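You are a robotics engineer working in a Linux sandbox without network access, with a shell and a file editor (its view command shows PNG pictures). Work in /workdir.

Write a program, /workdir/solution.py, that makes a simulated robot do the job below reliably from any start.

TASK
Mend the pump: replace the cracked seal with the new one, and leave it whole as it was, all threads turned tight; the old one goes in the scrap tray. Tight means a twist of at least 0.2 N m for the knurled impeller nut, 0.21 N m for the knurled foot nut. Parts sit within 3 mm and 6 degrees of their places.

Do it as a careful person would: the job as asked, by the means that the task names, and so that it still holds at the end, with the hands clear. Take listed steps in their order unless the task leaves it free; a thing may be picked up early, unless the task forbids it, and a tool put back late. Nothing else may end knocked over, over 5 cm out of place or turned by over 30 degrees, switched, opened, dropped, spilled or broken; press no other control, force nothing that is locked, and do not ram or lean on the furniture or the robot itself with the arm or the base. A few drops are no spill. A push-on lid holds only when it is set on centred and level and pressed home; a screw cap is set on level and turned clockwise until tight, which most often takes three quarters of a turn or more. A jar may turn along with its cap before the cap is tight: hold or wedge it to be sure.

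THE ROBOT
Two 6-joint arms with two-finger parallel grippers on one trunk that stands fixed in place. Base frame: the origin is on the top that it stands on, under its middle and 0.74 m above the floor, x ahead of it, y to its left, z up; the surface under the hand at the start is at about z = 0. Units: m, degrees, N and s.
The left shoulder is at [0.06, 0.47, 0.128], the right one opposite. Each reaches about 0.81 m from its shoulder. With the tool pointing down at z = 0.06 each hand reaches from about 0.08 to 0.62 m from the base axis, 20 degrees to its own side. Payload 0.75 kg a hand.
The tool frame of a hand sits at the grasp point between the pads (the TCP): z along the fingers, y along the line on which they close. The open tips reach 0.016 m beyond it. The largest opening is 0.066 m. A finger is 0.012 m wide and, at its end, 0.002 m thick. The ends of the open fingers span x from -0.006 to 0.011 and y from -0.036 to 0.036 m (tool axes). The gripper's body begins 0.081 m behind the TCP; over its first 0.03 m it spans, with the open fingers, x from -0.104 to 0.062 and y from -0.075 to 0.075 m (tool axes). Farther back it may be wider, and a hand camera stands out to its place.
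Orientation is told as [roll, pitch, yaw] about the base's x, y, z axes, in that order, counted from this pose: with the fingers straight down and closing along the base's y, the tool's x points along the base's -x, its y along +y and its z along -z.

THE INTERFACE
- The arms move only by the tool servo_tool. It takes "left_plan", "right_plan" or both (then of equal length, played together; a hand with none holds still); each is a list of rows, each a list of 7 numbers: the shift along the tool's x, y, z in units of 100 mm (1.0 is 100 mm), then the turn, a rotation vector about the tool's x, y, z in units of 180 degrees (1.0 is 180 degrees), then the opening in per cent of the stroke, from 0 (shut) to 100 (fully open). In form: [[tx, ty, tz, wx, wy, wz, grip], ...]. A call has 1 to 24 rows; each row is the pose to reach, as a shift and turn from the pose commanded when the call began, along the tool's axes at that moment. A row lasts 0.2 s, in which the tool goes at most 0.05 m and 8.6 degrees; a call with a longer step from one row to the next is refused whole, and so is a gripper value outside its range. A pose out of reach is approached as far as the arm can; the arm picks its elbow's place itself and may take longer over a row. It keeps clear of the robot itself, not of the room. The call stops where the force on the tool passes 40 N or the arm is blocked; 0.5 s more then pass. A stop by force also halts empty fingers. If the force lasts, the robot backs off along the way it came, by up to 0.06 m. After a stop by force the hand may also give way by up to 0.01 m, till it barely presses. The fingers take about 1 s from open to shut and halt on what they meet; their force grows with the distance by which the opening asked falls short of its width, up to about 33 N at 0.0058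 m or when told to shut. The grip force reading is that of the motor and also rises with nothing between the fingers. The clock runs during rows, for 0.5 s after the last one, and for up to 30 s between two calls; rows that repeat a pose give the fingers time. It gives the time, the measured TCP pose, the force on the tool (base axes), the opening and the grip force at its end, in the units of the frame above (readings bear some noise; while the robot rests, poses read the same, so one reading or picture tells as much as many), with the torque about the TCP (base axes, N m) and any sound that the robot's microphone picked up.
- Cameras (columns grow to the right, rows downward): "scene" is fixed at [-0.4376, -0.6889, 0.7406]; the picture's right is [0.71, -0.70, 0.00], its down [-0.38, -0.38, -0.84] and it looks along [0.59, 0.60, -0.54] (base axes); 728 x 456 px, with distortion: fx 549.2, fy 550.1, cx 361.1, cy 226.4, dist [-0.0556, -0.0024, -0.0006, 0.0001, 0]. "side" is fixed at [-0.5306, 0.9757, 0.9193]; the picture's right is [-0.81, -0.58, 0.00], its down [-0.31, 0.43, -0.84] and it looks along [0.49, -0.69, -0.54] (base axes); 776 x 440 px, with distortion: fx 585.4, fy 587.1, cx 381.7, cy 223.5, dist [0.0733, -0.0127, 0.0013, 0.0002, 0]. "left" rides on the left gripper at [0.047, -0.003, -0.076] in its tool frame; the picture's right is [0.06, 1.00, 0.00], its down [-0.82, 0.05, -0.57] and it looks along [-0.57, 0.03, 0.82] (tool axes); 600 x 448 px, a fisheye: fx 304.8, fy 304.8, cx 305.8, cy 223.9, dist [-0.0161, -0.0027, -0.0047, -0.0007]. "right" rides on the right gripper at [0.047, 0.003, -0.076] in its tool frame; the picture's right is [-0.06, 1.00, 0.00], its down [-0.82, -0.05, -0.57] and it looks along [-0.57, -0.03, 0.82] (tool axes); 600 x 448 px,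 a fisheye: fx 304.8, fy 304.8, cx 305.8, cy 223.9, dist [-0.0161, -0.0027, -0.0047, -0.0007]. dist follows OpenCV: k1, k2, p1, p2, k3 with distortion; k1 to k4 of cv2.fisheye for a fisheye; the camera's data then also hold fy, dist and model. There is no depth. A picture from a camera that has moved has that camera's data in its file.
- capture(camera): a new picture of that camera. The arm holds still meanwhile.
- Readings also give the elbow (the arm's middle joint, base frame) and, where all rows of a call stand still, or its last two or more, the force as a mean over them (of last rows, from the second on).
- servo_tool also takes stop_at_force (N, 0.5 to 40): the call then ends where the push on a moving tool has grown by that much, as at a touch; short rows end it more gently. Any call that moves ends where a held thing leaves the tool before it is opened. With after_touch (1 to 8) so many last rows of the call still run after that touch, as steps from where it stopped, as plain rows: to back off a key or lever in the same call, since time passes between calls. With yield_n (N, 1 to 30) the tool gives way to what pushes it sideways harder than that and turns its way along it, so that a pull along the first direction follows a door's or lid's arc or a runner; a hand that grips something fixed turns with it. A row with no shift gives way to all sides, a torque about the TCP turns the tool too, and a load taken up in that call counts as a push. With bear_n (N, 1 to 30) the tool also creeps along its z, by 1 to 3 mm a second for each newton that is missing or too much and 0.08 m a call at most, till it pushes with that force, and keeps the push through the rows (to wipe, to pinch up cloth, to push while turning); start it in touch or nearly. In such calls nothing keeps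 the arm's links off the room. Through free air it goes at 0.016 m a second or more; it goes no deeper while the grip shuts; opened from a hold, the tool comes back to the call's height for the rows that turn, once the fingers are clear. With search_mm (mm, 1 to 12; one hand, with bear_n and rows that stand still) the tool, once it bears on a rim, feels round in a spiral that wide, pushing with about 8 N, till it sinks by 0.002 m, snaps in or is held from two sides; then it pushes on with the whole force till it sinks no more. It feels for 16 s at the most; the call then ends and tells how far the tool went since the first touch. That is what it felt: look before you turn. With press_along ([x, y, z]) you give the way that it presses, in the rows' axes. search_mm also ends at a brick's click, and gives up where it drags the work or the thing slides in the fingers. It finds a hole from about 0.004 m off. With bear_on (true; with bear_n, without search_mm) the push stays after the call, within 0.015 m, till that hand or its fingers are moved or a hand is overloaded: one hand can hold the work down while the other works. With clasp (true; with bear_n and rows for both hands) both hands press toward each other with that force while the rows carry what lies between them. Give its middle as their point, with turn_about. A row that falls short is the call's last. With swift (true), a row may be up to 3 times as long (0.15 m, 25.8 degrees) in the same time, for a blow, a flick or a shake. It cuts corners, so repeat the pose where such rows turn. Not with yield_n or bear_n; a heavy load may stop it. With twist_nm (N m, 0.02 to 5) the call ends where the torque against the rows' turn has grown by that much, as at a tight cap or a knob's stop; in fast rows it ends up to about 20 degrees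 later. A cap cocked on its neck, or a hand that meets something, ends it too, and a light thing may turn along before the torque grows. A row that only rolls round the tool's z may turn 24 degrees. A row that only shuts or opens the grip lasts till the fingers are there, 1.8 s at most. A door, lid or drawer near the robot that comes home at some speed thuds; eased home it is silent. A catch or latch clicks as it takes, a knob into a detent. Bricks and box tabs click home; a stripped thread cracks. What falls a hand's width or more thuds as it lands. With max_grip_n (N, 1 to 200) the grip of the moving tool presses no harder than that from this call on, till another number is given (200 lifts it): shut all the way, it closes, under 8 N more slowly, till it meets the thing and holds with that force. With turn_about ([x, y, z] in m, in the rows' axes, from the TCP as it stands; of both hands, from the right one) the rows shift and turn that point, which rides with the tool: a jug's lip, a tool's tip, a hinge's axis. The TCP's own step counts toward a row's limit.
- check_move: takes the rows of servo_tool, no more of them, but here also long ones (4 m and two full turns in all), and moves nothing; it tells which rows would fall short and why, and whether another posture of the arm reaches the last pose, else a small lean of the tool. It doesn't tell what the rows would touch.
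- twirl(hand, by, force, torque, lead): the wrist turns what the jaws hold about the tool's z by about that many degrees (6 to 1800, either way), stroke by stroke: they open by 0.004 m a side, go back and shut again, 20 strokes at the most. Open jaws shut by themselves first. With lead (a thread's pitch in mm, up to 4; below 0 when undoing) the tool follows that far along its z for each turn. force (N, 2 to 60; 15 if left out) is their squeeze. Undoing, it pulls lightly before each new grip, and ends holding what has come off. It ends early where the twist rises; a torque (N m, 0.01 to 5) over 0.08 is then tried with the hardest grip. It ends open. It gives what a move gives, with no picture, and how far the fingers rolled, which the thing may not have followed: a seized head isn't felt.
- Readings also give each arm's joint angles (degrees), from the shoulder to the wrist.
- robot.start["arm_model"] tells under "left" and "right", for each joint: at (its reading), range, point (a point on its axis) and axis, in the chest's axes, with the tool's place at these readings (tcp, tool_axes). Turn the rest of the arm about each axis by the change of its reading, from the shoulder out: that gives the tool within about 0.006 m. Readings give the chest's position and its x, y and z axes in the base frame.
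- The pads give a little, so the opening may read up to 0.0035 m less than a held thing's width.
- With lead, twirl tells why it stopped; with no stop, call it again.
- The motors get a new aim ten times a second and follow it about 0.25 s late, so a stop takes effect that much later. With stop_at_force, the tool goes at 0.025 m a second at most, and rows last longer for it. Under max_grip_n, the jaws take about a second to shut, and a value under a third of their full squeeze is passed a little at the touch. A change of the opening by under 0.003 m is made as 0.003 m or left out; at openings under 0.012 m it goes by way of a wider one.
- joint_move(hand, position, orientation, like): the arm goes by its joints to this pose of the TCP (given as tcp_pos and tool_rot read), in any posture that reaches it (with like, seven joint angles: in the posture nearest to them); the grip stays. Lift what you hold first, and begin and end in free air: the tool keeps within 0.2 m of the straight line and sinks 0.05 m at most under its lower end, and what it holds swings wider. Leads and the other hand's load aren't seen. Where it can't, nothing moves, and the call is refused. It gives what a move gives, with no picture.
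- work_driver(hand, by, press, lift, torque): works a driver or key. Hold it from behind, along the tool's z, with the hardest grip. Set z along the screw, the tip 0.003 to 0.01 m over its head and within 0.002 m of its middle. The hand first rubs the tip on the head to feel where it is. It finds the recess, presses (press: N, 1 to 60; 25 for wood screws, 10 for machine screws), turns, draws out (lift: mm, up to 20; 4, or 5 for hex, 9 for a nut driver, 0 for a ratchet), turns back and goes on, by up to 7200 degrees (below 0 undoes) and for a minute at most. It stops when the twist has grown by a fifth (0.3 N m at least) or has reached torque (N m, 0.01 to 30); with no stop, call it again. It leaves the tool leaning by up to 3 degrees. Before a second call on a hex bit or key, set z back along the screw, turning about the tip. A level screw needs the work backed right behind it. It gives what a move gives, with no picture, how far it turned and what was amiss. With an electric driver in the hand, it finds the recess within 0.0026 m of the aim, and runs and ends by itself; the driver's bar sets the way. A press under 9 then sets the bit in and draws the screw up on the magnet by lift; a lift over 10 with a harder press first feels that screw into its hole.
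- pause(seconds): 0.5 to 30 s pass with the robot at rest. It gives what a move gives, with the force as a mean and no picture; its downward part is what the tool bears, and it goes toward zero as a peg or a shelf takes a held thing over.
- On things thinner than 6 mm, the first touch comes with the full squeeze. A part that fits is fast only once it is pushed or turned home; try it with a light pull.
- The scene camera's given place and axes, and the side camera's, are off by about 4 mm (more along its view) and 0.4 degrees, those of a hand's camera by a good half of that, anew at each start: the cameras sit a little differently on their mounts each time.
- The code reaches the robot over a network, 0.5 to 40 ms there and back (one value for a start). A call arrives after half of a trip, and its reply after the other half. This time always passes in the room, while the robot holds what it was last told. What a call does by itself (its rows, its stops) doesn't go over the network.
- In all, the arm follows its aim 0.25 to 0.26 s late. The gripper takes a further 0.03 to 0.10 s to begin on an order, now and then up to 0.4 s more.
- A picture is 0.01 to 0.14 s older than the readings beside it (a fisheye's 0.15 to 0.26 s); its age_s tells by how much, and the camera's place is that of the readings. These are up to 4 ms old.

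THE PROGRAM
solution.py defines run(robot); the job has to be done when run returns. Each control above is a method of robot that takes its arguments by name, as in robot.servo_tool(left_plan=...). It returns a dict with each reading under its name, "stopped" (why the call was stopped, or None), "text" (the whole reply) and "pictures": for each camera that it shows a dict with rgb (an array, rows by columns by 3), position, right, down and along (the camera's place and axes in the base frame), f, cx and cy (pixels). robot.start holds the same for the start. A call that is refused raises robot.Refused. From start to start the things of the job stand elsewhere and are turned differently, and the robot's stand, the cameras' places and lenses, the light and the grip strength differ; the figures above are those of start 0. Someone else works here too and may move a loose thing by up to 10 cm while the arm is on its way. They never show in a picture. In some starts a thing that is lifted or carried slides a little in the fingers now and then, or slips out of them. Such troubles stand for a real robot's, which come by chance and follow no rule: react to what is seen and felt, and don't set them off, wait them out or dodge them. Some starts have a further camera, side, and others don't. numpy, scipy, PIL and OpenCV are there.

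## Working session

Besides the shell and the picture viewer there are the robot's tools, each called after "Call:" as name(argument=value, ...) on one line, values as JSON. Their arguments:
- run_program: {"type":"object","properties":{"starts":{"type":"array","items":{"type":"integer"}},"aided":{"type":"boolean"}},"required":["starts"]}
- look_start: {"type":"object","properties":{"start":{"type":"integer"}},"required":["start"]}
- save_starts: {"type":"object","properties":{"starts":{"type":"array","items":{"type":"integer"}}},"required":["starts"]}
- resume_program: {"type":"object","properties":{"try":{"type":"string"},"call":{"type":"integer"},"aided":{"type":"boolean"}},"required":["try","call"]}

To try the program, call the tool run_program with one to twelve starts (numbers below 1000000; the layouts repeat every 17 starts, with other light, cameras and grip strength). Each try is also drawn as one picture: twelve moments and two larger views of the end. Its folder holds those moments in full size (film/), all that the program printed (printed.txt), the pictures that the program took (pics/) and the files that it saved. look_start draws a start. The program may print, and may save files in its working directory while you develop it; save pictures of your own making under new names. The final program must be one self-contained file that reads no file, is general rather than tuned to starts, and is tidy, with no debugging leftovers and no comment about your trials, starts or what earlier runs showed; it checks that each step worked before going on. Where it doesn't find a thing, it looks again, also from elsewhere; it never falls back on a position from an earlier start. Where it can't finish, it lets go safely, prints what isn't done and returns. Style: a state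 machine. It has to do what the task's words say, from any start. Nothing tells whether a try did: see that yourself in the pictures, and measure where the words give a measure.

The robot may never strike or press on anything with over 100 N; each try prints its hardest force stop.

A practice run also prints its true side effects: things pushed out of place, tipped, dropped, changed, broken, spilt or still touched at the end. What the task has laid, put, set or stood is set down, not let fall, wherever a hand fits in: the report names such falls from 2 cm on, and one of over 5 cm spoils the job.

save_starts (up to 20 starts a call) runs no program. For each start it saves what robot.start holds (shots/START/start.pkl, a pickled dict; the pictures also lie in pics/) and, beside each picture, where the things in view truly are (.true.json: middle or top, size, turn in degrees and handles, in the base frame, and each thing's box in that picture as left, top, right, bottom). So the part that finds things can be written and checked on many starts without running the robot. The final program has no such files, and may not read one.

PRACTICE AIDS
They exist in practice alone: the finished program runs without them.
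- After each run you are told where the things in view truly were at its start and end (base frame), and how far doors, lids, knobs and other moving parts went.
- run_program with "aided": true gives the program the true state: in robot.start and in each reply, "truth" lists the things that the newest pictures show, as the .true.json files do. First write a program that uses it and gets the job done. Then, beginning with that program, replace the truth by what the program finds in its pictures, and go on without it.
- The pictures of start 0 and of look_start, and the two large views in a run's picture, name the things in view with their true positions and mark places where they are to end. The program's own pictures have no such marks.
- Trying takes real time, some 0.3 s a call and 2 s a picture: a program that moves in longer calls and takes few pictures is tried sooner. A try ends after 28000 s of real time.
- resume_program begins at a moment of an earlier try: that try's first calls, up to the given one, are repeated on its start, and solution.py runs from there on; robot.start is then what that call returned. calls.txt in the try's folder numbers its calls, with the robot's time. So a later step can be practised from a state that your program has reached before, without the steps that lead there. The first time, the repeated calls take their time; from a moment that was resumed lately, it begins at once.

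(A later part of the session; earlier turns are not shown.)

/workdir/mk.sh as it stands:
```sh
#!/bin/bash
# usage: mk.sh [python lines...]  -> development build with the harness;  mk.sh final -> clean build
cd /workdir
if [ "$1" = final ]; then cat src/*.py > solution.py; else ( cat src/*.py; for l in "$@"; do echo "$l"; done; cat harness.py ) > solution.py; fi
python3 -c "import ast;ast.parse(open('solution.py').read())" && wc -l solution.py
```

```bash
cd /workdir && cat src/10_geometry.py src/20_vision.py; cat harness.py
```

```text
from collections import Counter
from contextlib import suppress
from dataclasses import dataclass, field, replace
from enum import Enum, auto
from functools import cached_property
from itertools import chain, product

import cv2
import numpy as np
from scipy.spatial.distance import cdist
from scipy.spatial.transform import Rotation

MM = 0.001
DEG = np.pi / 180
DOWN = np.diag([-1.0, 1.0, -1.0])


# ---------------------------------------------------------------- poses

def rotation(vector):
    return cv2.Rodrigues(np.array(vector, float))[0]


def rotation_vector(matrix):
    return Rotation.from_matrix(matrix).as_rotvec()


def pose(turn=np.eye(3), place=(0, 0, 0)):
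    result = np.eye(4)
    result[:3, :3], result[:3, 3] = turn, place
    return result


def shift(x=0.0, y=0.0, z=0.0):
    return pose(place=(x, y, z))


def upright(place, yaw=0.0):
    return pose(rotation((0, 0, yaw)), place)


def pointing_down(place, yaw, pitch=0.0):
    """Tool pose with the fingers down, leaning by pitch about the line on which they close."""
    return pose(rotation((0, 0, yaw)) @ rotation((0, pitch, 0)) @ DOWN, place)


def inverse(frame):
    return pose(frame[:3, :3].T, -frame[:3, :3].T @ frame[:3, 3])


def carry(frame, points):
    return np.asarray(points, float) @ frame[:3, :3].T + frame[:3, 3]


def from_twist(twist):
    return pose(rotation(twist[3:]), twist[:3])


def to_twist(frame):
    return np.r_[frame[:3, 3], rotation_vector(frame[:3, :3])]


def difference(goal, now):
    """Shift and turn, in world axes, that take one pose to another."""
    return np.r_[goal[:3, 3] - now[:3, 3], rotation_vector(goal[:3, :3] @ now[:3, :3].T)]


def apart(point, other):
    return np.linalg.norm(point - other, axis=-1)


def yaw_of(frame):
    """Heading of a frame's y axis, which is level in upright things and in a leaning tool alike."""
    return np.arctan2(-frame[0, 1], frame[1, 1])


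def tilt_of(frame):
    """How far a frame's z axis is from pointing up."""
    return np.arccos(np.clip(frame[2, 2], -1, 1))


def pitch_of(tool):
    """How far a tool leans about the line on which its fingers close."""
    fingers = rotation((0, 0, -yaw_of(tool))) @ tool[:3, 2]
    return np.arctan2(-fingers[0], -fingers[2])


def wrap(angle, period=2 * np.pi):
    return (angle + period / 2) % period - period / 2


def spread(millimetres, degrees):
    """Covariance of a twist from its standard deviations."""
    return np.diag(np.r_[np.ones(3) * millimetres * MM, np.ones(3) * degrees * DEG] ** 2 + 1e-14)


def slope(function, size, step=1e-5):
    """Value and Jacobian of a function at zero."""
    value = function(np.zeros(size))
    return value, np.stack([(function(axis * step) - value) / step for axis in np.eye(size)], -1)


# ---------------------------------------------------------------- models

class Shape:
    """Model of a thing in millimetres: solids that hide what is behind them, and edges that show.

    tubes: (x, y, z0, z1, radius, bore); boxes: (x0, x1, y0, y1, z0, z1); rings: (x, y, z, radius);
    lines: (from, to); flanks: (x, y, z0, z1, radius), the outline of a round side.
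    """

    def __init__(self, tubes=(), boxes=(), rings=(), lines=(), flanks=(), pitch=3.0):
        self.tubes = np.reshape(tubes, (-1, 6)) * MM
        self.boxes = np.reshape(boxes, (-1, 6)) * MM
        self.flanks = np.reshape(flanks, (-1, 5)) * MM
        points, tangents = [np.zeros((0, 3))], [np.zeros((0, 3))]
        for x, y, z, radius in rings:
            count = int(round(26 * np.sqrt(radius) / pitch))
            angle = (np.arange(count) + 0.5) * 2 * np.pi / count
            points.append(np.c_[x + radius * np.cos(angle), y + radius * np.sin(angle), np.full(count, z)])
            tangents.append(np.c_[-np.sin(angle), np.cos(angle), np.zeros(count)])
        for first, last in lines:
            span = np.subtract(last, first)
            count = max(2, int(round(5 * np.sqrt(np.linalg.norm(span)) / pitch)))
            points.append(first + np.outer((np.arange(count) + 0.5) / count, span))
            tangents.append(np.tile(span / np.linalg.norm(span), (count, 1)))
        self.points, self.tangents = np.vstack(points) * MM, np.vstack(tangents)

    def edges(self, eye):
        points, tangents = [self.points], [self.tangents]
        for x, y, z0, z1, radius in self.flanks:
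            away = eye[:2] - (x, y)
            half = np.arccos(min(radius / np.linalg.norm(away), 1.0))
            for angle in np.arctan2(away[1], away[0]) + np.array([-half, half]):
                points.append([(x + radius * np.cos(angle), y + radius * np.sin(angle), z)
                               for z in np.linspace(z0, z1, 6)[1:-1]])
                tangents.append([(0, 0, 1)] * 4)
        return np.vstack(points), np.vstack(tangents)

    def hides(self, eye, points, skin=0.4 * MM):
        hidden = np.zeros(len(points), bool)
        span = np.vstack([points, eye])
        if np.any(span.max(0) < self.bounds[0]) or np.any(span.min(0) > self.bounds[1]):
            return hidden
        sight = np.where(np.abs(points - eye) < 1e-9, 1e-9, points - eye)
        for x, y, z0, z1, radius, bore in self.tubes:
            ends = (np.array([[z0 + skin], [z1 - skin]]) - eye[2]) / sight[:, 2]
            enter, leave = np.maximum(ends.min(0), 0), np.minimum(ends.max(0), 1)
            away = eye[:2] - (x, y)
            nearest = np.clip(-(sight[:, :2] @ away) / (sight[:, :2] ** 2).sum(1), enter, leave)
            off = np.linalg.norm(away + sight[:, :2] * np.stack([nearest, enter, leave])[..., None], axis=2)
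            hidden |= (leave > enter) & (off[0] < radius - skin) & (off.max(0) > (bore and bore + skin))
        for box in self.boxes:
            low, high = (box[::2] + skin - eye) / sight, (box[1::2] - skin - eye) / sight
            hidden |= np.minimum(np.maximum(low, high).min(1), 1) > np.maximum(np.minimum(low, high).max(1), 0)
        return hidden

    def distance(self, points):
        """How far each point is from the solids; below zero inside them."""
        x, y, z0, z1, radius, bore = self.tubes.T
        off, height = np.hypot(points[:, :1] - x, points[:, 1:2] - y), points[:, 2:]
        tubes = np.stack([np.maximum(off - radius, np.where(bore > 0, bore - off, -1)),
                          np.maximum(z0 - height, height - z1), np.full(off.shape, -1.0)], -1)
        boxes = np.maximum(self.boxes[:, ::2] - points[:, None], points[:, None] - self.boxes[:, 1::2])
        beyond = np.concatenate([tubes, boxes], 1)
        return (np.linalg.norm(np.maximum(beyond, 0), axis=2) + np.minimum(beyond.max(2), 0)).min(1)

    @cached_property
    def bounds(self):
        """Lowest and highest corner of the box round the solids."""
        x, y, z0, z1, radius, _ = self.tubes.T
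        corners = np.vstack([np.c_[x - radius, y - radius, z0], np.c_[x + radius, y + radius, z1],
                             self.boxes[:, ::2], self.boxes[:, 1::2]])
        return corners.min(0, initial=np.inf), corners.max(0, initial=-np.inf)

    @cached_property
    def cloud(self):
        """Points on the round solids' rims and end faces, close enough that no pin passes between them."""
        points = []
        for x, y, z0, z1, radius, _ in self.tubes:
            for ring in np.arange(radius, 0, -0.014):
                angles = np.linspace(0, 2 * np.pi, int(450 * ring) + 6, endpoint=False)
                points += [(x + ring * np.cos(angle), y + ring * np.sin(angle), z)
                           for angle in angles for z in ((z0, z1) if ring == radius else (z0,))]
        return np.array(points)


def room(balls, solids, enough=0.04):
    """Free space round each (x, y, z, radius) ball among (shape, pose) solids, counted up to enough."""
    free = np.full(len(balls), enough)
    for shape, place in solids:
        local = carry(inverse(place), balls[:, :3])
        low, high = shape.bounds
        near = np.maximum(low - local, local - high).max(1) - balls[:, 3] < enough
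        if near.any():
            free[near] = np.minimum(free[near], shape.distance(local[near]) - balls[near, 3])
    return free


def as_balls(points, radius=0.0):
    return np.c_[points, np.full(len(points), radius)]


# ---------------------------------------------------------------- seeing

BORDER = 120  # the farthest, in pixels, that an outline is slid over a picture


@dataclass
class Fit:
    """Where a model lies in a picture: the motion that puts it there, and how well the edges bear it out."""
    motion: np.ndarray
    twist: np.ndarray
    information: np.ndarray
    count: int
    support: float
    weakest: float  # the support of the edges that run the way which has the least


class View:
    """A picture with its lens, its camera's pose and a mask of the pixels that show the room."""

    def __init__(self, picture):
        self.rgb = picture["rgb"]
        self.focal = np.array([picture["f"], picture.get("fy", picture["f"])])
        self.centre = np.array([picture["cx"], picture["cy"]])
        self.dist = np.array(picture.get("dist", [0] * 5), float)
        self.fisheye = picture.get("model") == "fisheye"
        left, _, right = np.linalg.svd(np.c_[picture["right"], picture["down"], picture["along"]])
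        self.pose = pose(left @ right, picture["position"])
        self.smooth = cv2.GaussianBlur(self.rgb.astype(np.float32), (0, 0), 0.7)
        self.clear = np.ones(self.rgb.shape[:2], np.uint8)
        self.hand, self.opening = None, 0.0
        if self.fisheye:
            rows, columns = np.indices(self.clear.shape)
            self.clear[np.hypot(columns - self.centre[0], rows - self.centre[1]) > self.focal[0]] = 0
        wide = cv2.GaussianBlur(self.smooth, (0, 0), 1.1)
        gx, gy = cv2.Sobel(wide, cv2.CV_32F, 1, 0) / 8, cv2.Sobel(wide, cv2.CV_32F, 0, 1) / 8
        xx, xy, yy = (gx * gx).sum(2), (gx * gy).sum(2), (gy * gy).sum(2)
        grain = np.stack([xx - yy, 2 * xy]) / (xx + yy + 20)
        self.grain, self.busy = np.pad(grain, ((0, 0), (BORDER, BORDER), (BORDER, BORDER))), np.hypot(*grain)

    def _lens(self, rays):
        k = self.dist
        if self.fisheye:
            off = np.hypot(rays[..., 0], rays[..., 1]) + 1e-12
            angle = np.arctan2(off, rays[..., 2])
            a2 = np.minimum(angle ** 2, 1.7)
            return rays[..., :2] * (angle * (1 + a2 * (k[0] + a2 * (k[1] + a2 * (k[2] + a2 * k[3])))) / off)[..., None]
        depth = np.maximum(rays[..., 2], 1e-3)
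        x, y = rays[..., 0] / depth, rays[..., 1] / depth
        r2 = np.minimum(x * x + y * y, 1.5)
        gain = 1 + r2 * (k[0] + r2 * (k[1] + r2 * k[4]))
        return np.stack([x * gain + 2 * k[2] * x * y + k[3] * (r2 + 2 * x * x),
                         y * gain + 2 * k[3] * x * y + k[2] * (r2 + 2 * y * y)], -1)

    def project(self, points):
        return self._lens(carry(inverse(self.pose), points)) * self.focal + self.centre

    def rays(self, pixels):
        wanted = (np.asarray(pixels, float) - self.centre) / self.focal
        guess = wanted
        for _ in range(8):
            angle = np.linalg.norm(guess, axis=-1, keepdims=True) + 1e-12
            rays = np.concatenate([guess * np.sin(angle) / angle, np.cos(angle)] if self.fisheye
                                  else [guess, np.ones_like(angle)], -1)
            guess = guess + wanted - self._lens(rays)
        return rays / np.linalg.norm(rays, axis=-1, keepdims=True) @ self.pose[:3, :3].T

    def on_level(self, pixels, height):
        rays, eye = self.rays(pixels), self.pose[:3, 3]
        return eye + rays * ((height - eye[2]) / np.minimum(rays[..., 2], -1e-3))[..., None]

    def sample(self, image, pixels, border=cv2.BORDER_CONSTANT):
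        grid = np.float32(pixels if pixels.ndim == 3 else pixels[None])
        values = cv2.remap(image, grid[..., 0], grid[..., 1], cv2.INTER_LINEAR, borderMode=border)
        return values if pixels.ndim == 3 else values[0]

    def shows(self, points, solids=()):
        """Which points are in the picture and not behind a finger or one of the (shape, pose) solids."""
        flat = np.reshape(points, (-1, 3))
        column, row = np.round(self.project(flat)).astype(int).T
        height, width = self.clear.shape
        shown = (column > 2) & (column < width - 3) & (row > 2) & (row < height - 3)
        between = np.zeros(len(flat), bool)
        if self.hand is not None:
            between = np.abs(carry(inverse(self.hand), flat)[:, 1]) < self.opening / 2 + 1.2 * MM
        shown[shown] = (self.clear[row[shown], column[shown]] > 0) | between[shown]
        for shape, place in solids:
            back = inverse(place)
            shown[shown] = ~shape.hides(carry(back, self.pose[:3, 3]), carry(back, flat[shown]))
        return shown.reshape(np.shape(points)[:-1])

    def colour_at(self, points):
        return np.median(self.sample(self.smooth, self.project(points), cv2.BORDER_REPLICATE), 0)

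    def likeness(self, look):
        """How much each pixel has one of the looks by which things are first found."""
        hue, saturation, value = cv2.split(cv2.cvtColor(self.smooth / 255, cv2.COLOR_RGB2HSV))
        grey = self.smooth.mean(2) / 255
        if look == "ink":
            paper = cv2.morphologyEx(grey, cv2.MORPH_CLOSE, np.ones((61 if self.fisheye else 25,) * 2))
            ink = np.clip(1 - grey / (paper + 1e-3), 0, 0.5)
            strength = 2 * (ink - 0.12) * (paper > np.median(grey[self.clear > 0]))
        elif look == "dark":
            strength = np.clip(2.5 - 3 * value / np.median(value[self.clear > 0]), 0, 1)
        else:
            middle, width = {"orange": (24, 12), "cyan": (197, 14), "red": (0, 12)}[look]
            strength = (np.abs(wrap(hue - middle, 360)) < width) * np.clip(4 * saturation - 1.4, 0, 1) * (value > 0.12)
        return cv2.GaussianBlur(np.float32(strength * self.clear), (0, 0), 2.0 if self.fisheye else 1.0)

    def outline(self, things, others=()):
        """The edge points of (shape, pose) things that show, with their pixels and normals."""
        points, ahead = [], []
        for shape, place in things:
            local, tangents = shape.edges(carry(inverse(place), self.pose[:3, 3]))
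            points.append(carry(place, local))
            ahead.append(carry(place, local + 0.1 * MM * tangents))
        points, ahead = np.vstack(points), np.vstack(ahead)
        shown = self.shows(points, [*things, *others])
        pixels = self.project(points[shown])
        along = self.project(ahead[shown]) - pixels
        along /= np.linalg.norm(along, axis=1, keepdims=True) + 1e-12
        return points[shown], pixels, np.c_[along[:, 1], -along[:, 0]]

    def edges_near(self, pixels, normals, reach):
        """Offset along each normal to the likeliest edge within reach, and its weight."""
        steps = np.arange(-reach - 1, reach + 1.01, 0.5)
        across = pixels[:, None] + normals[:, None] * steps[:, None]
        along = np.c_[-normals[:, 1], normals[:, 0]][:, None]
        colour = sum(self.sample(self.smooth, across + side * along, cv2.BORDER_REPLICATE) for side in (-1.2, 0, 1.2))
        change = np.linalg.norm(colour[:, 2:] - colour[:, :-2], axis=2) / 3
        before, here, after, steps = change[:, :-2], change[:, 1:-1], change[:, 2:], steps[2:-2]
        peak = (here >= before) & (here > after) & (here > 3)
        score = peak * np.sqrt(np.minimum(here, 40)) * np.exp(-0.7 * (steps / reach) ** 2)
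        best = np.arange(len(score)), score.argmax(1)
        fraction = (before - after)[best] / np.minimum((before - 2 * here + after)[best], -1e-6)
        return steps[best[1]] + 0.25 * fraction * peak[best], peak[best] * np.minimum(here[best] / 15, 1)

    def _slide(self, pixels, normals, reach):
        """The best score of an outline against the picture's edges, shifted by up to reach pixels; and that shift."""
        reach = min(reach, BORDER)
        score = np.zeros((2 * reach + 1,) * 2, np.float32)
        bearings = np.float32(np.c_[normals[:, 0] ** 2 - normals[:, 1] ** 2, 2 * normals.prod(1)])
        for (column, row), (a, b) in zip(np.round(pixels).astype(int) + BORDER - reach, bearings):
            window = self.grain[:, row:row + 2 * reach + 1, column:column + 2 * reach + 1]
            score += window[0] * a + window[1] * b
        return score.max(), np.array(np.unravel_index(score.argmax(), score.shape))[::-1] - reach

    def agreement(self, thing, others, reach):
        """How well a (shape, pose) thing lines up with the edges when slid by up to reach; and that level shift."""
        points, pixels, normals = self.outline([thing], others)
        if len(points) < 20:
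            return 0.0, np.eye(4)
        middle = points.mean(0)
        search = int(reach * self.focal[0] / np.linalg.norm(middle - self.pose[:3, 3])) + 1
        score, slid = self._slide(pixels, normals, search)
        return score / (len(points) + 20), shift(*self.on_level(self.project(middle) + slid, middle[2]) - middle)

    def fit(self, things, frame, doubt, others=(), guesses=(np.zeros(6),), search=0):
        """Move the things rigidly, by a twist of frame with covariance doubt, onto the picture's edges.

        It begins from the best of the guessed twists, each slid over the picture by up to search pixels.
        """
        back, prior = inverse(frame), np.linalg.inv(doubt)

        def motion(twist):
            return frame @ from_twist(twist) @ back

        def outline(twist):
            points, pixels, normals = self.outline([(shape, motion(twist) @ at) for shape, at in things], others)
            return carry(inverse(motion(twist)), points), pixels, normals

        best, twist = -np.inf, np.zeros(6)
        for guess in guesses:
            points, pixels, normals = outline(guess)
            if len(points) < 8:
                continue
            score, slid = self._slide(pixels, normals, search)
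            if score > best:
                best = score
                _, rate = slope(lambda step: self.project(carry(motion(guess + step), points)).mean(0), 6)
                twist = guess + doubt @ rate.T @ np.linalg.solve(rate @ doubt @ rate.T + 0.01 * np.eye(2), slid)
        for reach in (7, 5, 3.5, 2.5, 2, 2):
            points, pixels, normals = outline(twist)
            if len(points) < 8:
                return Fit(np.eye(4), np.zeros(6), np.zeros((6, 6)), 0, 0.0, 0.0)
            offsets, strength = self.edges_near(pixels, normals, reach)
            found = pixels + normals * offsets[:, None]
            miss, rate = slope(lambda step: ((self.project(carry(motion(twist + step), points)) - found)
                                             * normals).sum(1), 6)
            step = np.zeros(6)
            for _ in range(4):
                weight = strength / (1 + ((miss + rate @ step) / (0.35 * reach)) ** 2) ** 2
                information = rate.T @ (rate * weight[:, None])
                step = -np.linalg.solve(information + prior, rate.T @ (weight * miss) + prior @ twist)
            twist = twist + step
        borne = normals[(np.abs(miss + rate @ step) < 1) & (strength > 0)]
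        by_way = np.linalg.eigvals(np.linalg.pinv(normals.T @ normals) @ borne.T @ borne).real
        return Fit(motion(twist), twist, information, len(points), len(borne) / len(points), by_way.min())


CELL = 0.005
PLAN = np.stack(np.meshgrid(np.arange(-0.2, 0.9, CELL), np.arange(-0.75, 0.75, CELL), indexing="ij"), -1)


def at_height(cells, height):
    return np.concatenate([cells, np.full((*cells.shape[:-1], 1), height)], -1)


def match(views, marks, allowed):
    """The upright pose, among the allowed cells of the plan, at which the views best show the marks; and its score.

    A mark is (x, y, z, look, weight). A score of 1 is all that one view can give.
    """
    looks = {look: [view.likeness(look) for view in views] for look in {mark[3] for mark in marks}}
    margin, maps = 50, {}
    for z, look in {mark[2:4] for mark in marks}:
        seen = sum(view.sample(image, view.project(at_height(PLAN, z * MM))) for view, image in zip(views, looks[look]))
        maps[z, look] = np.pad(seen, margin)
    best, found = -np.inf, None
    for yaw in np.arange(0, 360, 4) * DEG:
        steps = np.round(carry(upright((0, 0, 0), yaw), [mark[:3] for mark in marks])[:, :2] * MM / CELL).astype(int)
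        score = np.zeros(PLAN.shape[:2], np.float32)
        for (i, j), (_, _, z, look, weight) in zip(steps + margin, marks):
            score += weight * maps[z, look][i:i + score.shape[0], j:j + score.shape[1]]
        score[~allowed] = -np.inf
        if score.max() > best:
            best, found = score.max(), upright((*PLAN[np.unravel_index(score.argmax(), score.shape)], 0), yaw)
    return found, best / sum(max(mark[4], 0) for mark in marks)
# development harness: exec'd after the sources
import pickle,sys,time,traceback,builtins,os
np.set_printoptions(suppress=True,linewidth=200)
def md(x): return ' '.join(f'{v:.1f}' for v in np.r_[x[:3]/MM,x[3:6]/DEG])
class Proxy:
    def __init__(s,r,n=0): s.r,s.n,s.t,s.start,s.Refused,s.last=r,n,0,r.start,r.Refused,None
    def __getattr__(s,k):
        f=getattr(s.r,k)
        def g(**a):
            x=f(**a); s.n+=1; s.t=x.get('t',s.t); s.last=x
            for l in x['text'].split('\n'):
                if any(w in l.lower() for w in('sound','heard','stopped','short','thud','click','crack')) and 'truth' not in l: log('   !!',k,l[:200])
            return x
        return g
R=None; J=None; LOG=None; NV=[0]; QUIET=[0]
def log(*a): builtins.print(f'{R.n:4d} {R.t:6.0f}',*a,file=LOG,flush=True)
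def print(*a): log('PRINT',*a); builtins.print(*a)
def wrap_method(cls,name,after):
    f=getattr(cls,name)
    def g(s,*a,**k):
        r=f(s,*a,**k); after(s,r,*a,**k); return r
    setattr(cls,name,g)
def _look(s,v):
    v.id=NV[0]=R.n; os.makedirs('views',exist_ok=True)
    pickle.dump(dict(rgb=cv2.imencode('.png',v.rgb)[1],f=v.focal[0],fy=v.focal[1],cx=v.centre[0],cy=v.centre[1],dist=v.dist,model='fisheye',position=v.pose[:3,3].copy(),right=v.pose[:3,0].copy(),down=v.pose[:3,1].copy(),along=v.pose[:3,2].copy(),clear=cv2.imencode('.png',v.clear)[1],hand=v.hand,opening=v.opening,job=dump(J),truth=R.last.get('truth')),open(f'views/{v.id:04d}.pkl','wb'))
    log('  look',s.side,np.round(s.tool[:3,3]/MM),f'rolled {s.rolled/DEG:.0f} tilt {180-tilt_of(s.tool)/DEG:.0f}')
def dump(job):
    rs=[job.robot]; job.robot=None
    for a in job.arms: a.robot=None
    import io
    class P(pickle.Pickler):
        def persistent_id(s,o):
            if isinstance(o,Shape): return next(k for k,v in globals().items() if v is o)
            if isinstance(o,Enum): return f'{type(o).__name__}.{o.name}'
            if isinstance(o,type) and o in(Job,Arm,Bench,Part): return o.__name__
    b=io.BytesIO()
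    st=dict(job={k:v for k,v in job.__dict__.items() if k not in('arms','rests','bench','arm','part','troubles','visits')},arms=[a.__dict__ for a in job.arms],rests=[job.rests[a] for a in job.arms],arm=job.arms.index(job.arm),
        part=None if job.part is None else job.bench.parts.index(job.part),parts=[{k:getattr(p,k) for k in ('spot','home','pose','hand_yaw')} for p in job.bench.parts],bench={k:v for k,v in job.bench.__dict__.items() if k not in('arms','parts','stack','old_seal','new_seal')})
    P(b).dump(st); job.robot=rs[0]
    for a in job.arms: a.robot=rs[0]
    return b.getvalue()
def undump(b,robot):
    import io
    class U(pickle.Unpickler):
        def persistent_load(s,k): return eval(k.replace('Spot.TRAY','Spot.BENCH'))
    st=U(io.BytesIO(b)).load(); job=Job(robot if robot is not None and 'arm_model' in robot.start and len(robot.start['pictures'])>2 else type('r',(),dict(start=pickle.load(open('/workdir/shots/0/start.pkl','rb')))))
    job.robot=robot; job.__dict__.update(st['job'],robot=robot)
    for a,d,r in zip(job.arms,st['arms'],st['rests']): a.__dict__.update(d,robot=robot); job.rests[a]=r
    job.arm=job.arms[st['arm']]; job.bench.__dict__.update(st['bench'])
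    for p,d in zip(job.bench.parts,st['parts']): p.__dict__.update(d)
    job.part=None if st['part'] is None else job.bench.parts[st['part']]
    return job
def install():
    wrap_method(Arm,'look',_look)
    def _fit(s,f,things,*a,**k):
        if not QUIET[0]: log('    fit',[n for n,v in globals().items() if v is things[0][0]][:1],f'sup {f.support:.2f}/{f.weakest:.2f} n {f.count}',md(f.twist))
    wrap_method(View,'fit',_fit)
    ff=Bench.find
    def find(s,view,part,*a,**k):
        QUIET[0]=1; rs=ff(s,view,part,*a,**k)
        for r in rs:
            f=s._fit_near(view,part,r,.003); log('    find',part.name,getattr(view,'id',0),np.round(part.middle(r)/MM),round(tilt_of(r)/DEG),f'{f.support:.2f} {f.weakest:.2f} clutter {s._clutter(view,part,r):.2f}')
        QUIET[0]=0; return rs
    Bench.find=find
    gg=Bench.gone
    def gone(s,*a):
        QUIET[0]=1; r=gg(s,*a); QUIET[0]=0; return r
    Bench.gone=gone
    wrap_method(Arm,'settle',lambda s,r,goal,**k: log('    settle',md(difference(s.tool,goal))))
    wrap_method(Arm,'push',lambda s,r,goal: log('    push',md(difference(s.tool,goal)),f'z {s.tool[2,3]/MM:.1f} F',s.force))
    wrap_method(Arm,'roll',lambda s,r,ang,*a,**k: log(f'    roll {ang/DEG:.0f} -> {s.rolled/DEG:.0f} T {s.torque[2]:.2f} w {s.opening/MM:.1f}',np.round(s.tool[:3,3]/MM,1),s.force) if s.grip==0 else None)
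    wrap_method(Arm,'set_opening',lambda s,r,o: log(f'    shut w {s.opening/MM:.1f} z {s.tool[2,3]/MM:.1f} grip',R.last[s.side+'_grasp_force'],s.force) if o==0 else None)
    wrap_method(Job,'twist',lambda s,r: log(f'    twist {r:.2f}'))
    wrap_method(Job,'see_grip',lambda s,r,v: log('    hold',np.round(s.hold[:3,3]/MM,1),f'tilt {180-tilt_of(s.hold)/DEG:.1f}'))
    global match
    m=match
    def match(views,marks,allowed):
        p,sc=m(views,marks,allowed); log('    match',marks[0][3],len(views),np.round(p[:2,3]/MM),round(yaw_of(p)/DEG),f'{sc:.2f}'); return p,sc
def slip(way=0.0):
    a=J.arm; p=a.tool@J.hold; a.grip=100*(J.part.width+.02)/STROKE; d=a.tool[:3,:3].T@np.array([np.cos(way),np.sin(way),0])
    try: a._send([[*(d*.04*k),0,0,0,a.grip] for k in range(1,4)],a.aim)
    except Trouble: pass
    a.aim=a.angles+a.lag; a.set_opening(STROKE); a.wait(2); log('SLIP',J.part.name,np.round(p[:3,3]/MM))
    for t in R.capture(camera='scene').get('truth') or []:
        if J.part.name.split()[-1] in t['name']: log('  TRUTH',t['name'],t.get('centre'))
    a.grip=0; a.opening=0.0
def run(robot,resume=globals().get('RESUME'),until=globals().get('UNTIL')):
    global R,J,LOG
    LOG=open('log.txt','w'); R=Proxy(robot,resume[1] if resume else 0); install(); os.makedirs('states',exist_ok=True)
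    if resume:
        import glob
        R.start=dict(robot.start,pictures=dict.fromkeys(pickle.load(open(f'/workdir/runs/{resume[0]}/cams.pkl','rb'))))
        b=open(f'/workdir/runs/{resume[0]}/states/{resume[1]:04d}.pkl','rb').read(); J=undump(b,None); J.robot=R
        for a in J.arms: a.robot=R
    else: J=Job(R)
    pickle.dump(list(R.start['pictures']),open('cams.pkl','wb')); t0=time.time()
    if globals().get('EXP'):
        exec(open('/workdir/'+EXP).read(),globals()); return
    loop(until,t0)
def loop(until,t0):
    while J.state is not State.DONE:
        if not os.path.exists(f'states/{R.n:04d}.pkl'): open(f'states/{R.n:04d}.pkl','wb').write(dump(J))
        if J.state not in(State.CHOOSE,State.DELIVER): log('==',J.state.name,J.part and J.part.name,f'[{time.time()-t0:.0f}s]')
        if until and until(J): break
        was=J.state
        try: J.step()
        except Exception: log('CRASH',traceback.format_exc()); builtins.print('CRASH'); return
        if was is State.SURVEY:
            B=J.bench
            for n,p in(('pump',B.pump),('tray',B.tray),('leaflet',B.leaflet),('seal',B.new_seal.pose)): log('  FOUND',n,None if p is None else (np.round(p[:3,3]/MM,1),round(yaw_of(p)/DEG,1)))
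            for a in J.arms: log('  ERR',a.side,np.round(a.errors[:6]/DEG,1),md(a.errors[6:12]),np.round(a.errors[12:15]/MM,1),round(a.errors[15]/DEG,1))
    print('UNDONE',len(J.undone()),'troubles',sum(v for (k,_),v in J.visits.items() if k is State.RECOVER),f't {R.t:.0f} real {time.time()-t0:.0f}')
```

```bash
cd /workdir && grep -n -B32 -A14 "misses its pin" runs/029_start73/log.txt | cut -c1-170; ./mk.sh
```

```text
491- 942   1175     push -0.4 -0.4 1.8 -0.6 -0.1 0.2 z 151.4 F [-1.   2.5 10.9]
492- 943   1176     push -0.3 -0.4 4.0 -0.5 -0.1 0.2 z 151.4 F [-1.   2.5 12.7]
493- 943   1176 == CHECK spacer [665s]
494- 945   1179     push -1.5 -1.8 -4.3 0.5 0.1 0.4 z 176.8 F [ 1.   0.6 -6.8]
495- 947   1180   look left [141.  68. 178.] rolled 1 tilt 2
496- 947   1180     fit ['BODY'] sup 0.85/0.83 n 243 0.0 -0.0 -0.1 0.0 0.0 0.0
497- 947   1180     fit ['SPACER'] sup 0.84/0.81 n 96 0.0 -1.0 -0.2 0.0 -0.0 -0.0
498- 947   1180 == FETCH strainer [668s]
499- 953   1189   look left [297. 224.  95.] rolled -121 tilt 0
500- 953   1189     fit ['STRAINER'] sup 0.92/0.89 n 166 0.8 -0.4 0.1 0.3 0.1 0.1
501- 956   1192   look left [297. 220.  67.] rolled -122 tilt 0
502- 956   1192     fit ['STRAINER'] sup 0.81/0.75 n 163 0.0 -0.0 0.2 0.3 0.1 -0.0
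503- 958   1194     settle -0.0 -0.4 -0.9 -0.1 -0.1 0.1
504- 959   1196     shut w 30.6 z 44.9 grip 32.8 [ 0.9 -1.3  0.4]
505- 960   1197     push -0.6 0.6 -0.9 0.1 0.1 -0.0 z 69.0 F [-0.9  0.4 -7.9]
506- 960   1197 == FIT strainer [681s]
507- 965   1206   look left [143. 134. 205.] rolled 13 tilt 0
508- 965   1206     fit ['STRAINER'] sup 0.84/0.82 n 145 -0.4 -0.2 0.0 0.2 -0.5 0.0
509- 965   1206     fit ['STRAINER'] sup 0.84/0.82 n 145 -0.4 -0.2 0.0 0.3 -0.5 0.0
510- 965   1206     hold [ 1.4 -0.3 44.6] tilt 0.6
511- 965   1206     fit ['BODY'] sup 0.93/0.92 n 103 -0.1 0.1 -0.0 -0.0 0.0 0.0
512- 967   1208     settle -0.1 0.3 -0.7 0.1 0.1 0.3
513- 969   1209   look left [144. 139. 198.] rolled 13 tilt 1
514- 969   1209     fit ['STRAINER'] sup 0.81/0.76 n 145 0.0 0.0 0.0 0.1 -0.0 -0.0
515- 969   1209     fit ['STRAINER'] sup 0.81/0.75 n 145 0.0 0.0 0.0 0.1 -0.0 -0.0
516- 969   1209     hold [ 1.4 -0.3 44.7] tilt 0.7
517- 969   1209     fit ['BODY'] sup 0.94/0.93 n 104 0.1 -0.2 0.2 -0.1 -0.0 0.0
518- 974   1214     settle -0.3 0.2 -2.3 -0.3 0.2 0.1
519- 975   1215     push 0.8 -0.3 1.1 -0.3 -0.3 0.1 z 189.1 F [-0.2  0.6  3. ]
520- 976   1216     push -0.1 -0.8 1.6 -0.1 0.1 -0.0 z 187.4 F [ 0.1 -0.7  4.4]
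521- 977   1216     push -0.1 -0.8 2.2 -0.1 0.0 -0.4 z 185.8 F [ 0.6 -2.2  7.2]
522- 978   1217     push -0.1 -0.7 4.3 -0.1 0.0 -0.4 z 185.7 F [ 0.4 -1.5 11.2]
523: 978   1217 PRINT fit: the strainer misses its pin
524- 978   1217 == RECOVER strainer [702s]
525- 980   1219     push 1.2 -1.6 0.7 -0.1 -0.2 0.0 z 202.2 F [ 0.6 -0.1 -6.6]
526- 980   1219 == FIT strainer [703s]
527- 983   1221   look left [144. 138. 207.] rolled 13 tilt 0
528- 983   1221     fit ['STRAINER'] sup 0.81/0.79 n 145 -0.0 -0.0 -0.0 -0.0 -0.0 0.0
529- 983   1221     fit ['STRAINER'] sup 0.81/0.79 n 145 -0.0 -0.0 -0.0 -0.1 -0.0 0.0
530- 983   1221     hold [ 1.3 -0.3 44.7] tilt 0.7
531- 983   1221     fit ['BODY'] sup 0.94/0.91 n 101 -0.1 -0.1 0.1 -0.0 0.0 0.0
532- 985   1223     settle 0.8 0.4 0.3 -0.2 -0.3 0.3
533- 987   1224   look left [144. 140. 198.] rolled 13 tilt 1
534- 987   1224     fit ['STRAINER'] sup 0.80/0.77 n 145 0.0 0.0 0.0 0.0 -0.1 -0.0
535- 987   1224     fit ['STRAINER'] sup 0.81/0.77 n 145 0.0 0.0 0.0 0.0 -0.1 -0.0
536- 987   1224     hold [ 1.3 -0.3 44.7] tilt 0.8
537- 987   1224     fit ['BODY'] sup 0.97/0.94 n 103 -0.0 0.2 0.1 -0.0 0.0 0.0
2023 solution.py
```

Call:
run_program(starts=[85,86,87,88,89,91])

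```text
start 85: the program ran to its end; ended at 1548 s after 1110 calls; force stops 2, the hardest at 52 N; side effects: none; picture: runs/030_start85/film.png
truly, at the start (base frame, m): new seal middle [0.129, -0.019, 0.007], turned -75.0 degrees; suction plate middle [0.095, 0.1, 0.134], turned -90.0 degrees; strainer basket middle [0.095, 0.1, 0.15], turned -90.0 degrees; stud spacer middle [0.095, 0.166, 0.137], turned -90.0 degrees; stud spacer middle [0.095, 0.034, 0.137], turned -90.0 degrees; knurled foot nut middle [0.095, 0.166, 0.161], turned -90.0 degrees; knurled foot nut middle [0.095, 0.034, 0.161], turned -90.0 degrees; scrap tray top [0.06, -0.172, 0.008], turned 178.0 degrees; drainage pump leaflet middle [0.334, 0.3, 0.133], turned -96.0 degrees
truly, at the end (base frame, m): new seal middle [0.095, 0.1, 0.103], turned -166.0 degrees; suction plate middle [0.096, 0.1, 0.134], turned -90.0 degrees; strainer basket middle [0.096, 0.1, 0.15], turned -90.0 degrees; stud spacer middle [0.094, 0.165, 0.137], turned -92.0 degrees; stud spacer middle [0.095, 0.033, 0.137], turned -90.0 degrees; knurled foot nut middle [0.095, 0.166, 0.161], turned -44.0 degrees; knurled foot nut middle [0.095, 0.034, 0.161], turned -36.0 degrees; cracked seal middle [0.059, -0.176, 0.015], turned 65.0 degrees; scrap tray top [0.06, -0.172, 0.008], turned 178.0 degrees; drainage pump leaflet middle [0.334, 0.3, 0.133], turned -96.0 degrees
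fetch: the new seal is not where it was
fetch: stopped in row 2 (left hand): the force on the tool passed its limit at 52 N (the readings are from after the stop); the commanded pose is now the measured one
fetch: stopped in row 2 (left hand): the force on the tool passed its limit at 52 N (the readings are from after the stop); the commanded pose is now the measured one
impeller nut: tightened to 0.31 N m
foot nut: tightened to 0.38 N m
foot nut: tightened to 0.33 N m
UNDONE 0 troubles 3 t 1548 real 1363

start 86: the program ran to its end; ended at 1337 s after 987 calls; force stops 0; side effects: none; picture: runs/030_start86/film.png
truly, at the start (base frame, m): new seal middle [0.1, -0.162, 0.007], turned 75.0 degrees; suction plate middle [0.145, 0.0, 0.134], turned -90.0 degrees; strainer basket middle [0.145, 0.0, 0.15], turned -90.0 degrees; stud spacer middle [0.145, 0.066, 0.137], turned -90.0 degrees; stud spacer middle [0.145, -0.066, 0.137], turned -90.0 degrees; knurled foot nut middle [0.145, 0.066, 0.161], turned -90.0 degrees; knurled foot nut middle [0.145, -0.066, 0.161], turned -90.0 degrees; scrap tray top [0.22, -0.26, 0.008], turned -90.0 degrees; scrap tray middle [0.22, -0.26, 0.022], turned -90.0 degrees; drainage pump leaflet middle [0.51, 0.341, 0.133], turned -89.0 degrees
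truly, at the end (base frame, m): new seal middle [0.145, 0.0, 0.103], turned 76.0 degrees; suction plate middle [0.145, 0.0, 0.134], turned -90.0 degrees; strainer basket middle [0.144, 0.0, 0.15], turned -90.0 degrees; stud spacer middle [0.145, 0.067, 0.137], turned -92.0 degrees; knurled foot nut middle [0.145, 0.066, 0.161], turned -36.0 degrees; knurled foot nut middle [0.145, -0.066, 0.161], turned 119.0 degrees; cracked seal middle [0.219, -0.257, 0.015], turned -116.0 degrees; scrap tray top [0.22, -0.26, 0.008], turned -90.0 degrees; drainage pump leaflet middle [0.51, 0.341, 0.133], turned -89.0 degrees; scrap tray middle [0.22, -0.26, 0.022], turned -90.0 degrees
impeller nut: tightened to 0.38 N m
foot nut: tightened to 0.36 N m
foot nut: tightened to 0.33 N m
UNDONE 0 troubles 0 t 1337 real 1159

start 87: the program ran to its end; ended at 1352 s after 996 calls; force stops 0; side effects: none; picture: runs/030_start87/film.png
truly, at the start (base frame, m): new seal middle [0.115, -0.084, 0.007], turned 142.0 degrees; suction plate middle [0.145, 0.05, 0.134], turned -90.0 degrees; strainer basket middle [0.145, 0.05, 0.15], turned -90.0 degrees; stud spacer middle [0.145, 0.116, 0.137], turned -90.0 degrees; stud spacer middle [0.145, -0.016, 0.137], turned -90.0 degrees; knurled foot nut middle [0.145, 0.116, 0.161], turned -90.0 degrees; knurled foot nut middle [0.145, -0.016, 0.161], turned -90.0 degrees; scrap tray top [0.22, -0.21, 0.008], turned -90.0 degrees; scrap tray middle [0.22, -0.21, 0.022], turned -90.0 degrees; drainage pump leaflet middle [0.587, 0.232, 0.133], turned -92.0 degrees
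truly, at the end (base frame, m): new seal middle [0.145, 0.05, 0.103], turned 141.0 degrees; suction plate middle [0.145, 0.05, 0.134], turned -90.0 degrees; strainer basket middle [0.145, 0.05, 0.15], turned -90.0 degrees; stud spacer middle [0.144, 0.116, 0.137], turned -92.0 degrees; knurled foot nut middle [0.145, 0.116, 0.161], turned -36.0 degrees; knurled foot nut middle [0.145, -0.016, 0.161], turned -34.0 degrees; cracked seal middle [0.222, -0.21, 0.015], turned 47.0 degrees; scrap tray top [0.22, -0.21, 0.008], turned -90.0 degrees; scrap tray middle [0.22, -0.21, 0.022], turned -90.0 degrees; drainage pump leaflet middle [0.587, 0.232, 0.133], turned -92.0 degrees
impeller nut: tightened to 0.37 N m
foot nut: tightened to 0.40 N m
foot nut: tightened to 0.36 N m
UNDONE 0 troubles 0 t 1352 real 1233

start 88: the program ran to its end; ended at 1434 s after 1078 calls; force stops 0; side effects: none; picture: runs/030_start88/film.png
truly, at the start (base frame, m): new seal middle [0.042, -0.161, 0.007], turned -124.0 degrees; suction plate middle [0.145, 0.0, 0.134], turned -90.0 degrees; strainer basket middle [0.145, 0.0, 0.15], turned -90.0 degrees; stud spacer middle [0.145, 0.066, 0.137], turned -90.0 degrees; stud spacer middle [0.145, -0.066, 0.137], turned -90.0 degrees; knurled foot nut middle [0.145, 0.066, 0.161], turned -90.0 degrees; knurled foot nut middle [0.145, -0.066, 0.161], turned -90.0 degrees; scrap tray top [0.176, -0.213, 0.008], turned -80.0 degrees; scrap tray middle [0.176, -0.213, 0.022], turned -80.0 degrees; drainage pump leaflet middle [0.517, 0.208, 0.133], turned -90.0 degrees
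truly, at the end (base frame, m): new seal middle [0.145, -0.001, 0.103], turned -124.0 degrees; suction plate middle [0.145, 0.0, 0.134], turned -90.0 degrees; strainer basket middle [0.145, 0.0, 0.15], turned -90.0 degrees; stud spacer middle [0.145, 0.067, 0.137], turned -95.0 degrees; stud spacer middle [0.145, -0.066, 0.137], turned -89.0 degrees; knurled foot nut middle [0.145, 0.066, 0.161], turned 176.0 degrees; knurled foot nut middle [0.145, -0.066, 0.161], turned -39.0 degrees; cracked seal middle [0.18, -0.213, 0.015], turned -104.0 degrees; scrap tray top [0.176, -0.213, 0.008], turned -80.0 degrees; drainage pump leaflet middle [0.517, 0.208, 0.133], turned -90.0 degrees; scrap tray middle [0.176, -0.213, 0.022], turned -80.0 degrees
park: stopped in row 1 (left hand): the held thing left the tool; the commanded pose is now the measured one
impeller nut: tightened to 0.33 N m
fit: the suction plate misses its pin
foot nut: tightened to 0.33 N m
foot nut: tightened to 0.36 N m
UNDONE 0 troubles 2 t 1434 real 1294

start 89: the program ran to its end; ended at 1497 s after 1137 calls; force stops 0; side effects: none; picture: runs/030_start89/film.png
truly, at the start (base frame, m): new seal middle [0.065, -0.202, 0.007], turned 114.0 degrees; suction plate middle [0.145, 0.05, 0.134], turned -90.0 degrees; strainer basket middle [0.145, 0.05, 0.15], turned -90.0 degrees; stud spacer middle [0.145, 0.116, 0.137], turned -90.0 degrees; stud spacer middle [0.145, -0.016, 0.137], turned -90.0 degrees; knurled foot nut middle [0.145, 0.116, 0.161], turned -90.0 degrees; knurled foot nut middle [0.145, -0.016, 0.161], turned -90.0 degrees; scrap tray top [0.22, -0.21, 0.008], turned -90.0 degrees; scrap tray middle [0.22, -0.21, 0.022], turned -90.0 degrees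; drainage pump leaflet middle [0.417, 0.267, 0.133], turned -101.0 degrees
truly, at the end (base frame, m): new seal middle [0.145, 0.049, 0.103], turned 113.0 degrees; suction plate middle [0.146, 0.049, 0.134], turned -90.0 degrees; strainer basket middle [0.145, 0.049, 0.15], turned -90.0 degrees; stud spacer middle [0.146, 0.116, 0.137], turned -91.0 degrees; stud spacer middle [0.145, -0.015, 0.137], turned -86.0 degrees; knurled foot nut middle [0.145, 0.116, 0.161], turned -133.0 degrees; knurled foot nut middle [0.145, -0.016, 0.161], turned -33.0 degrees; cracked seal middle [0.224, -0.211, 0.015], turned 28.0 degrees; scrap tray top [0.22, -0.21, 0.008], turned -90.0 degrees; drainage pump leaflet middle [0.417, 0.267, 0.133], turned -101.0 degrees; scrap tray middle [0.22, -0.21, 0.022], turned -90.0 degrees
impeller nut: tightened to 0.38 N m
fit: the suction plate misses its pin
fit: the spacer misses its pin
fetch: the foot nut is not where it was
foot nut: tightened to 0.42 N m
foot nut: tightened to 0.38 N m
UNDONE 0 troubles 3 t 1498 real 1374

start 91: the program ran to its end; ended at 1569 s after 1136 calls; force stops 0; side effects: none; picture: runs/030_start91/film.png
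truly, at the start (base frame, m): new seal middle [0.011, -0.202, 0.007], turned -144.0 degrees; suction plate middle [0.145, 0.1, 0.134], turned -90.0 degrees; strainer basket middle [0.145, 0.1, 0.15], turned -90.0 degrees; stud spacer middle [0.145, 0.166, 0.137], turned -90.0 degrees; stud spacer middle [0.145, 0.034, 0.137], turned -90.0 degrees; knurled foot nut middle [0.145, 0.166, 0.161], turned -90.0 degrees; knurled foot nut middle [0.145, 0.034, 0.161], turned -90.0 degrees; scrap tray top [0.179, -0.095, 0.008], turned 76.0 degrees; drainage pump leaflet middle [0.6, 0.321, 0.133], turned -75.0 degrees; scrap tray middle [0.179, -0.095, 0.022], turned 76.0 degrees
truly, at the end (base frame, m): new seal middle [0.146, 0.1, 0.103], turned 44.0 degrees; suction plate middle [0.145, 0.101, 0.134], turned -90.0 degrees; strainer basket middle [0.145, 0.101, 0.15], turned -90.0 degrees; stud spacer middle [0.145, 0.167, 0.137], turned -92.0 degrees; stud spacer middle [0.145, 0.035, 0.137], turned -108.0 degrees; knurled foot nut middle [0.145, 0.166, 0.161], turned -26.0 degrees; knurled foot nut middle [0.145, 0.034, 0.161], turned -33.0 degrees; cracked seal middle [0.169, -0.064, 0.015], turned -102.0 degrees; scrap tray top [0.179, -0.095, 0.008], turned 76.0 degrees; drainage pump leaflet middle [0.6, 0.321, 0.133], turned -75.0 degrees
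impeller nut: tightened to 0.40 N m
foot nut: tightened to 0.37 N m
foot nut: tightened to 0.39 N m
UNDONE 0 troubles 0 t 1569 real 1453
```

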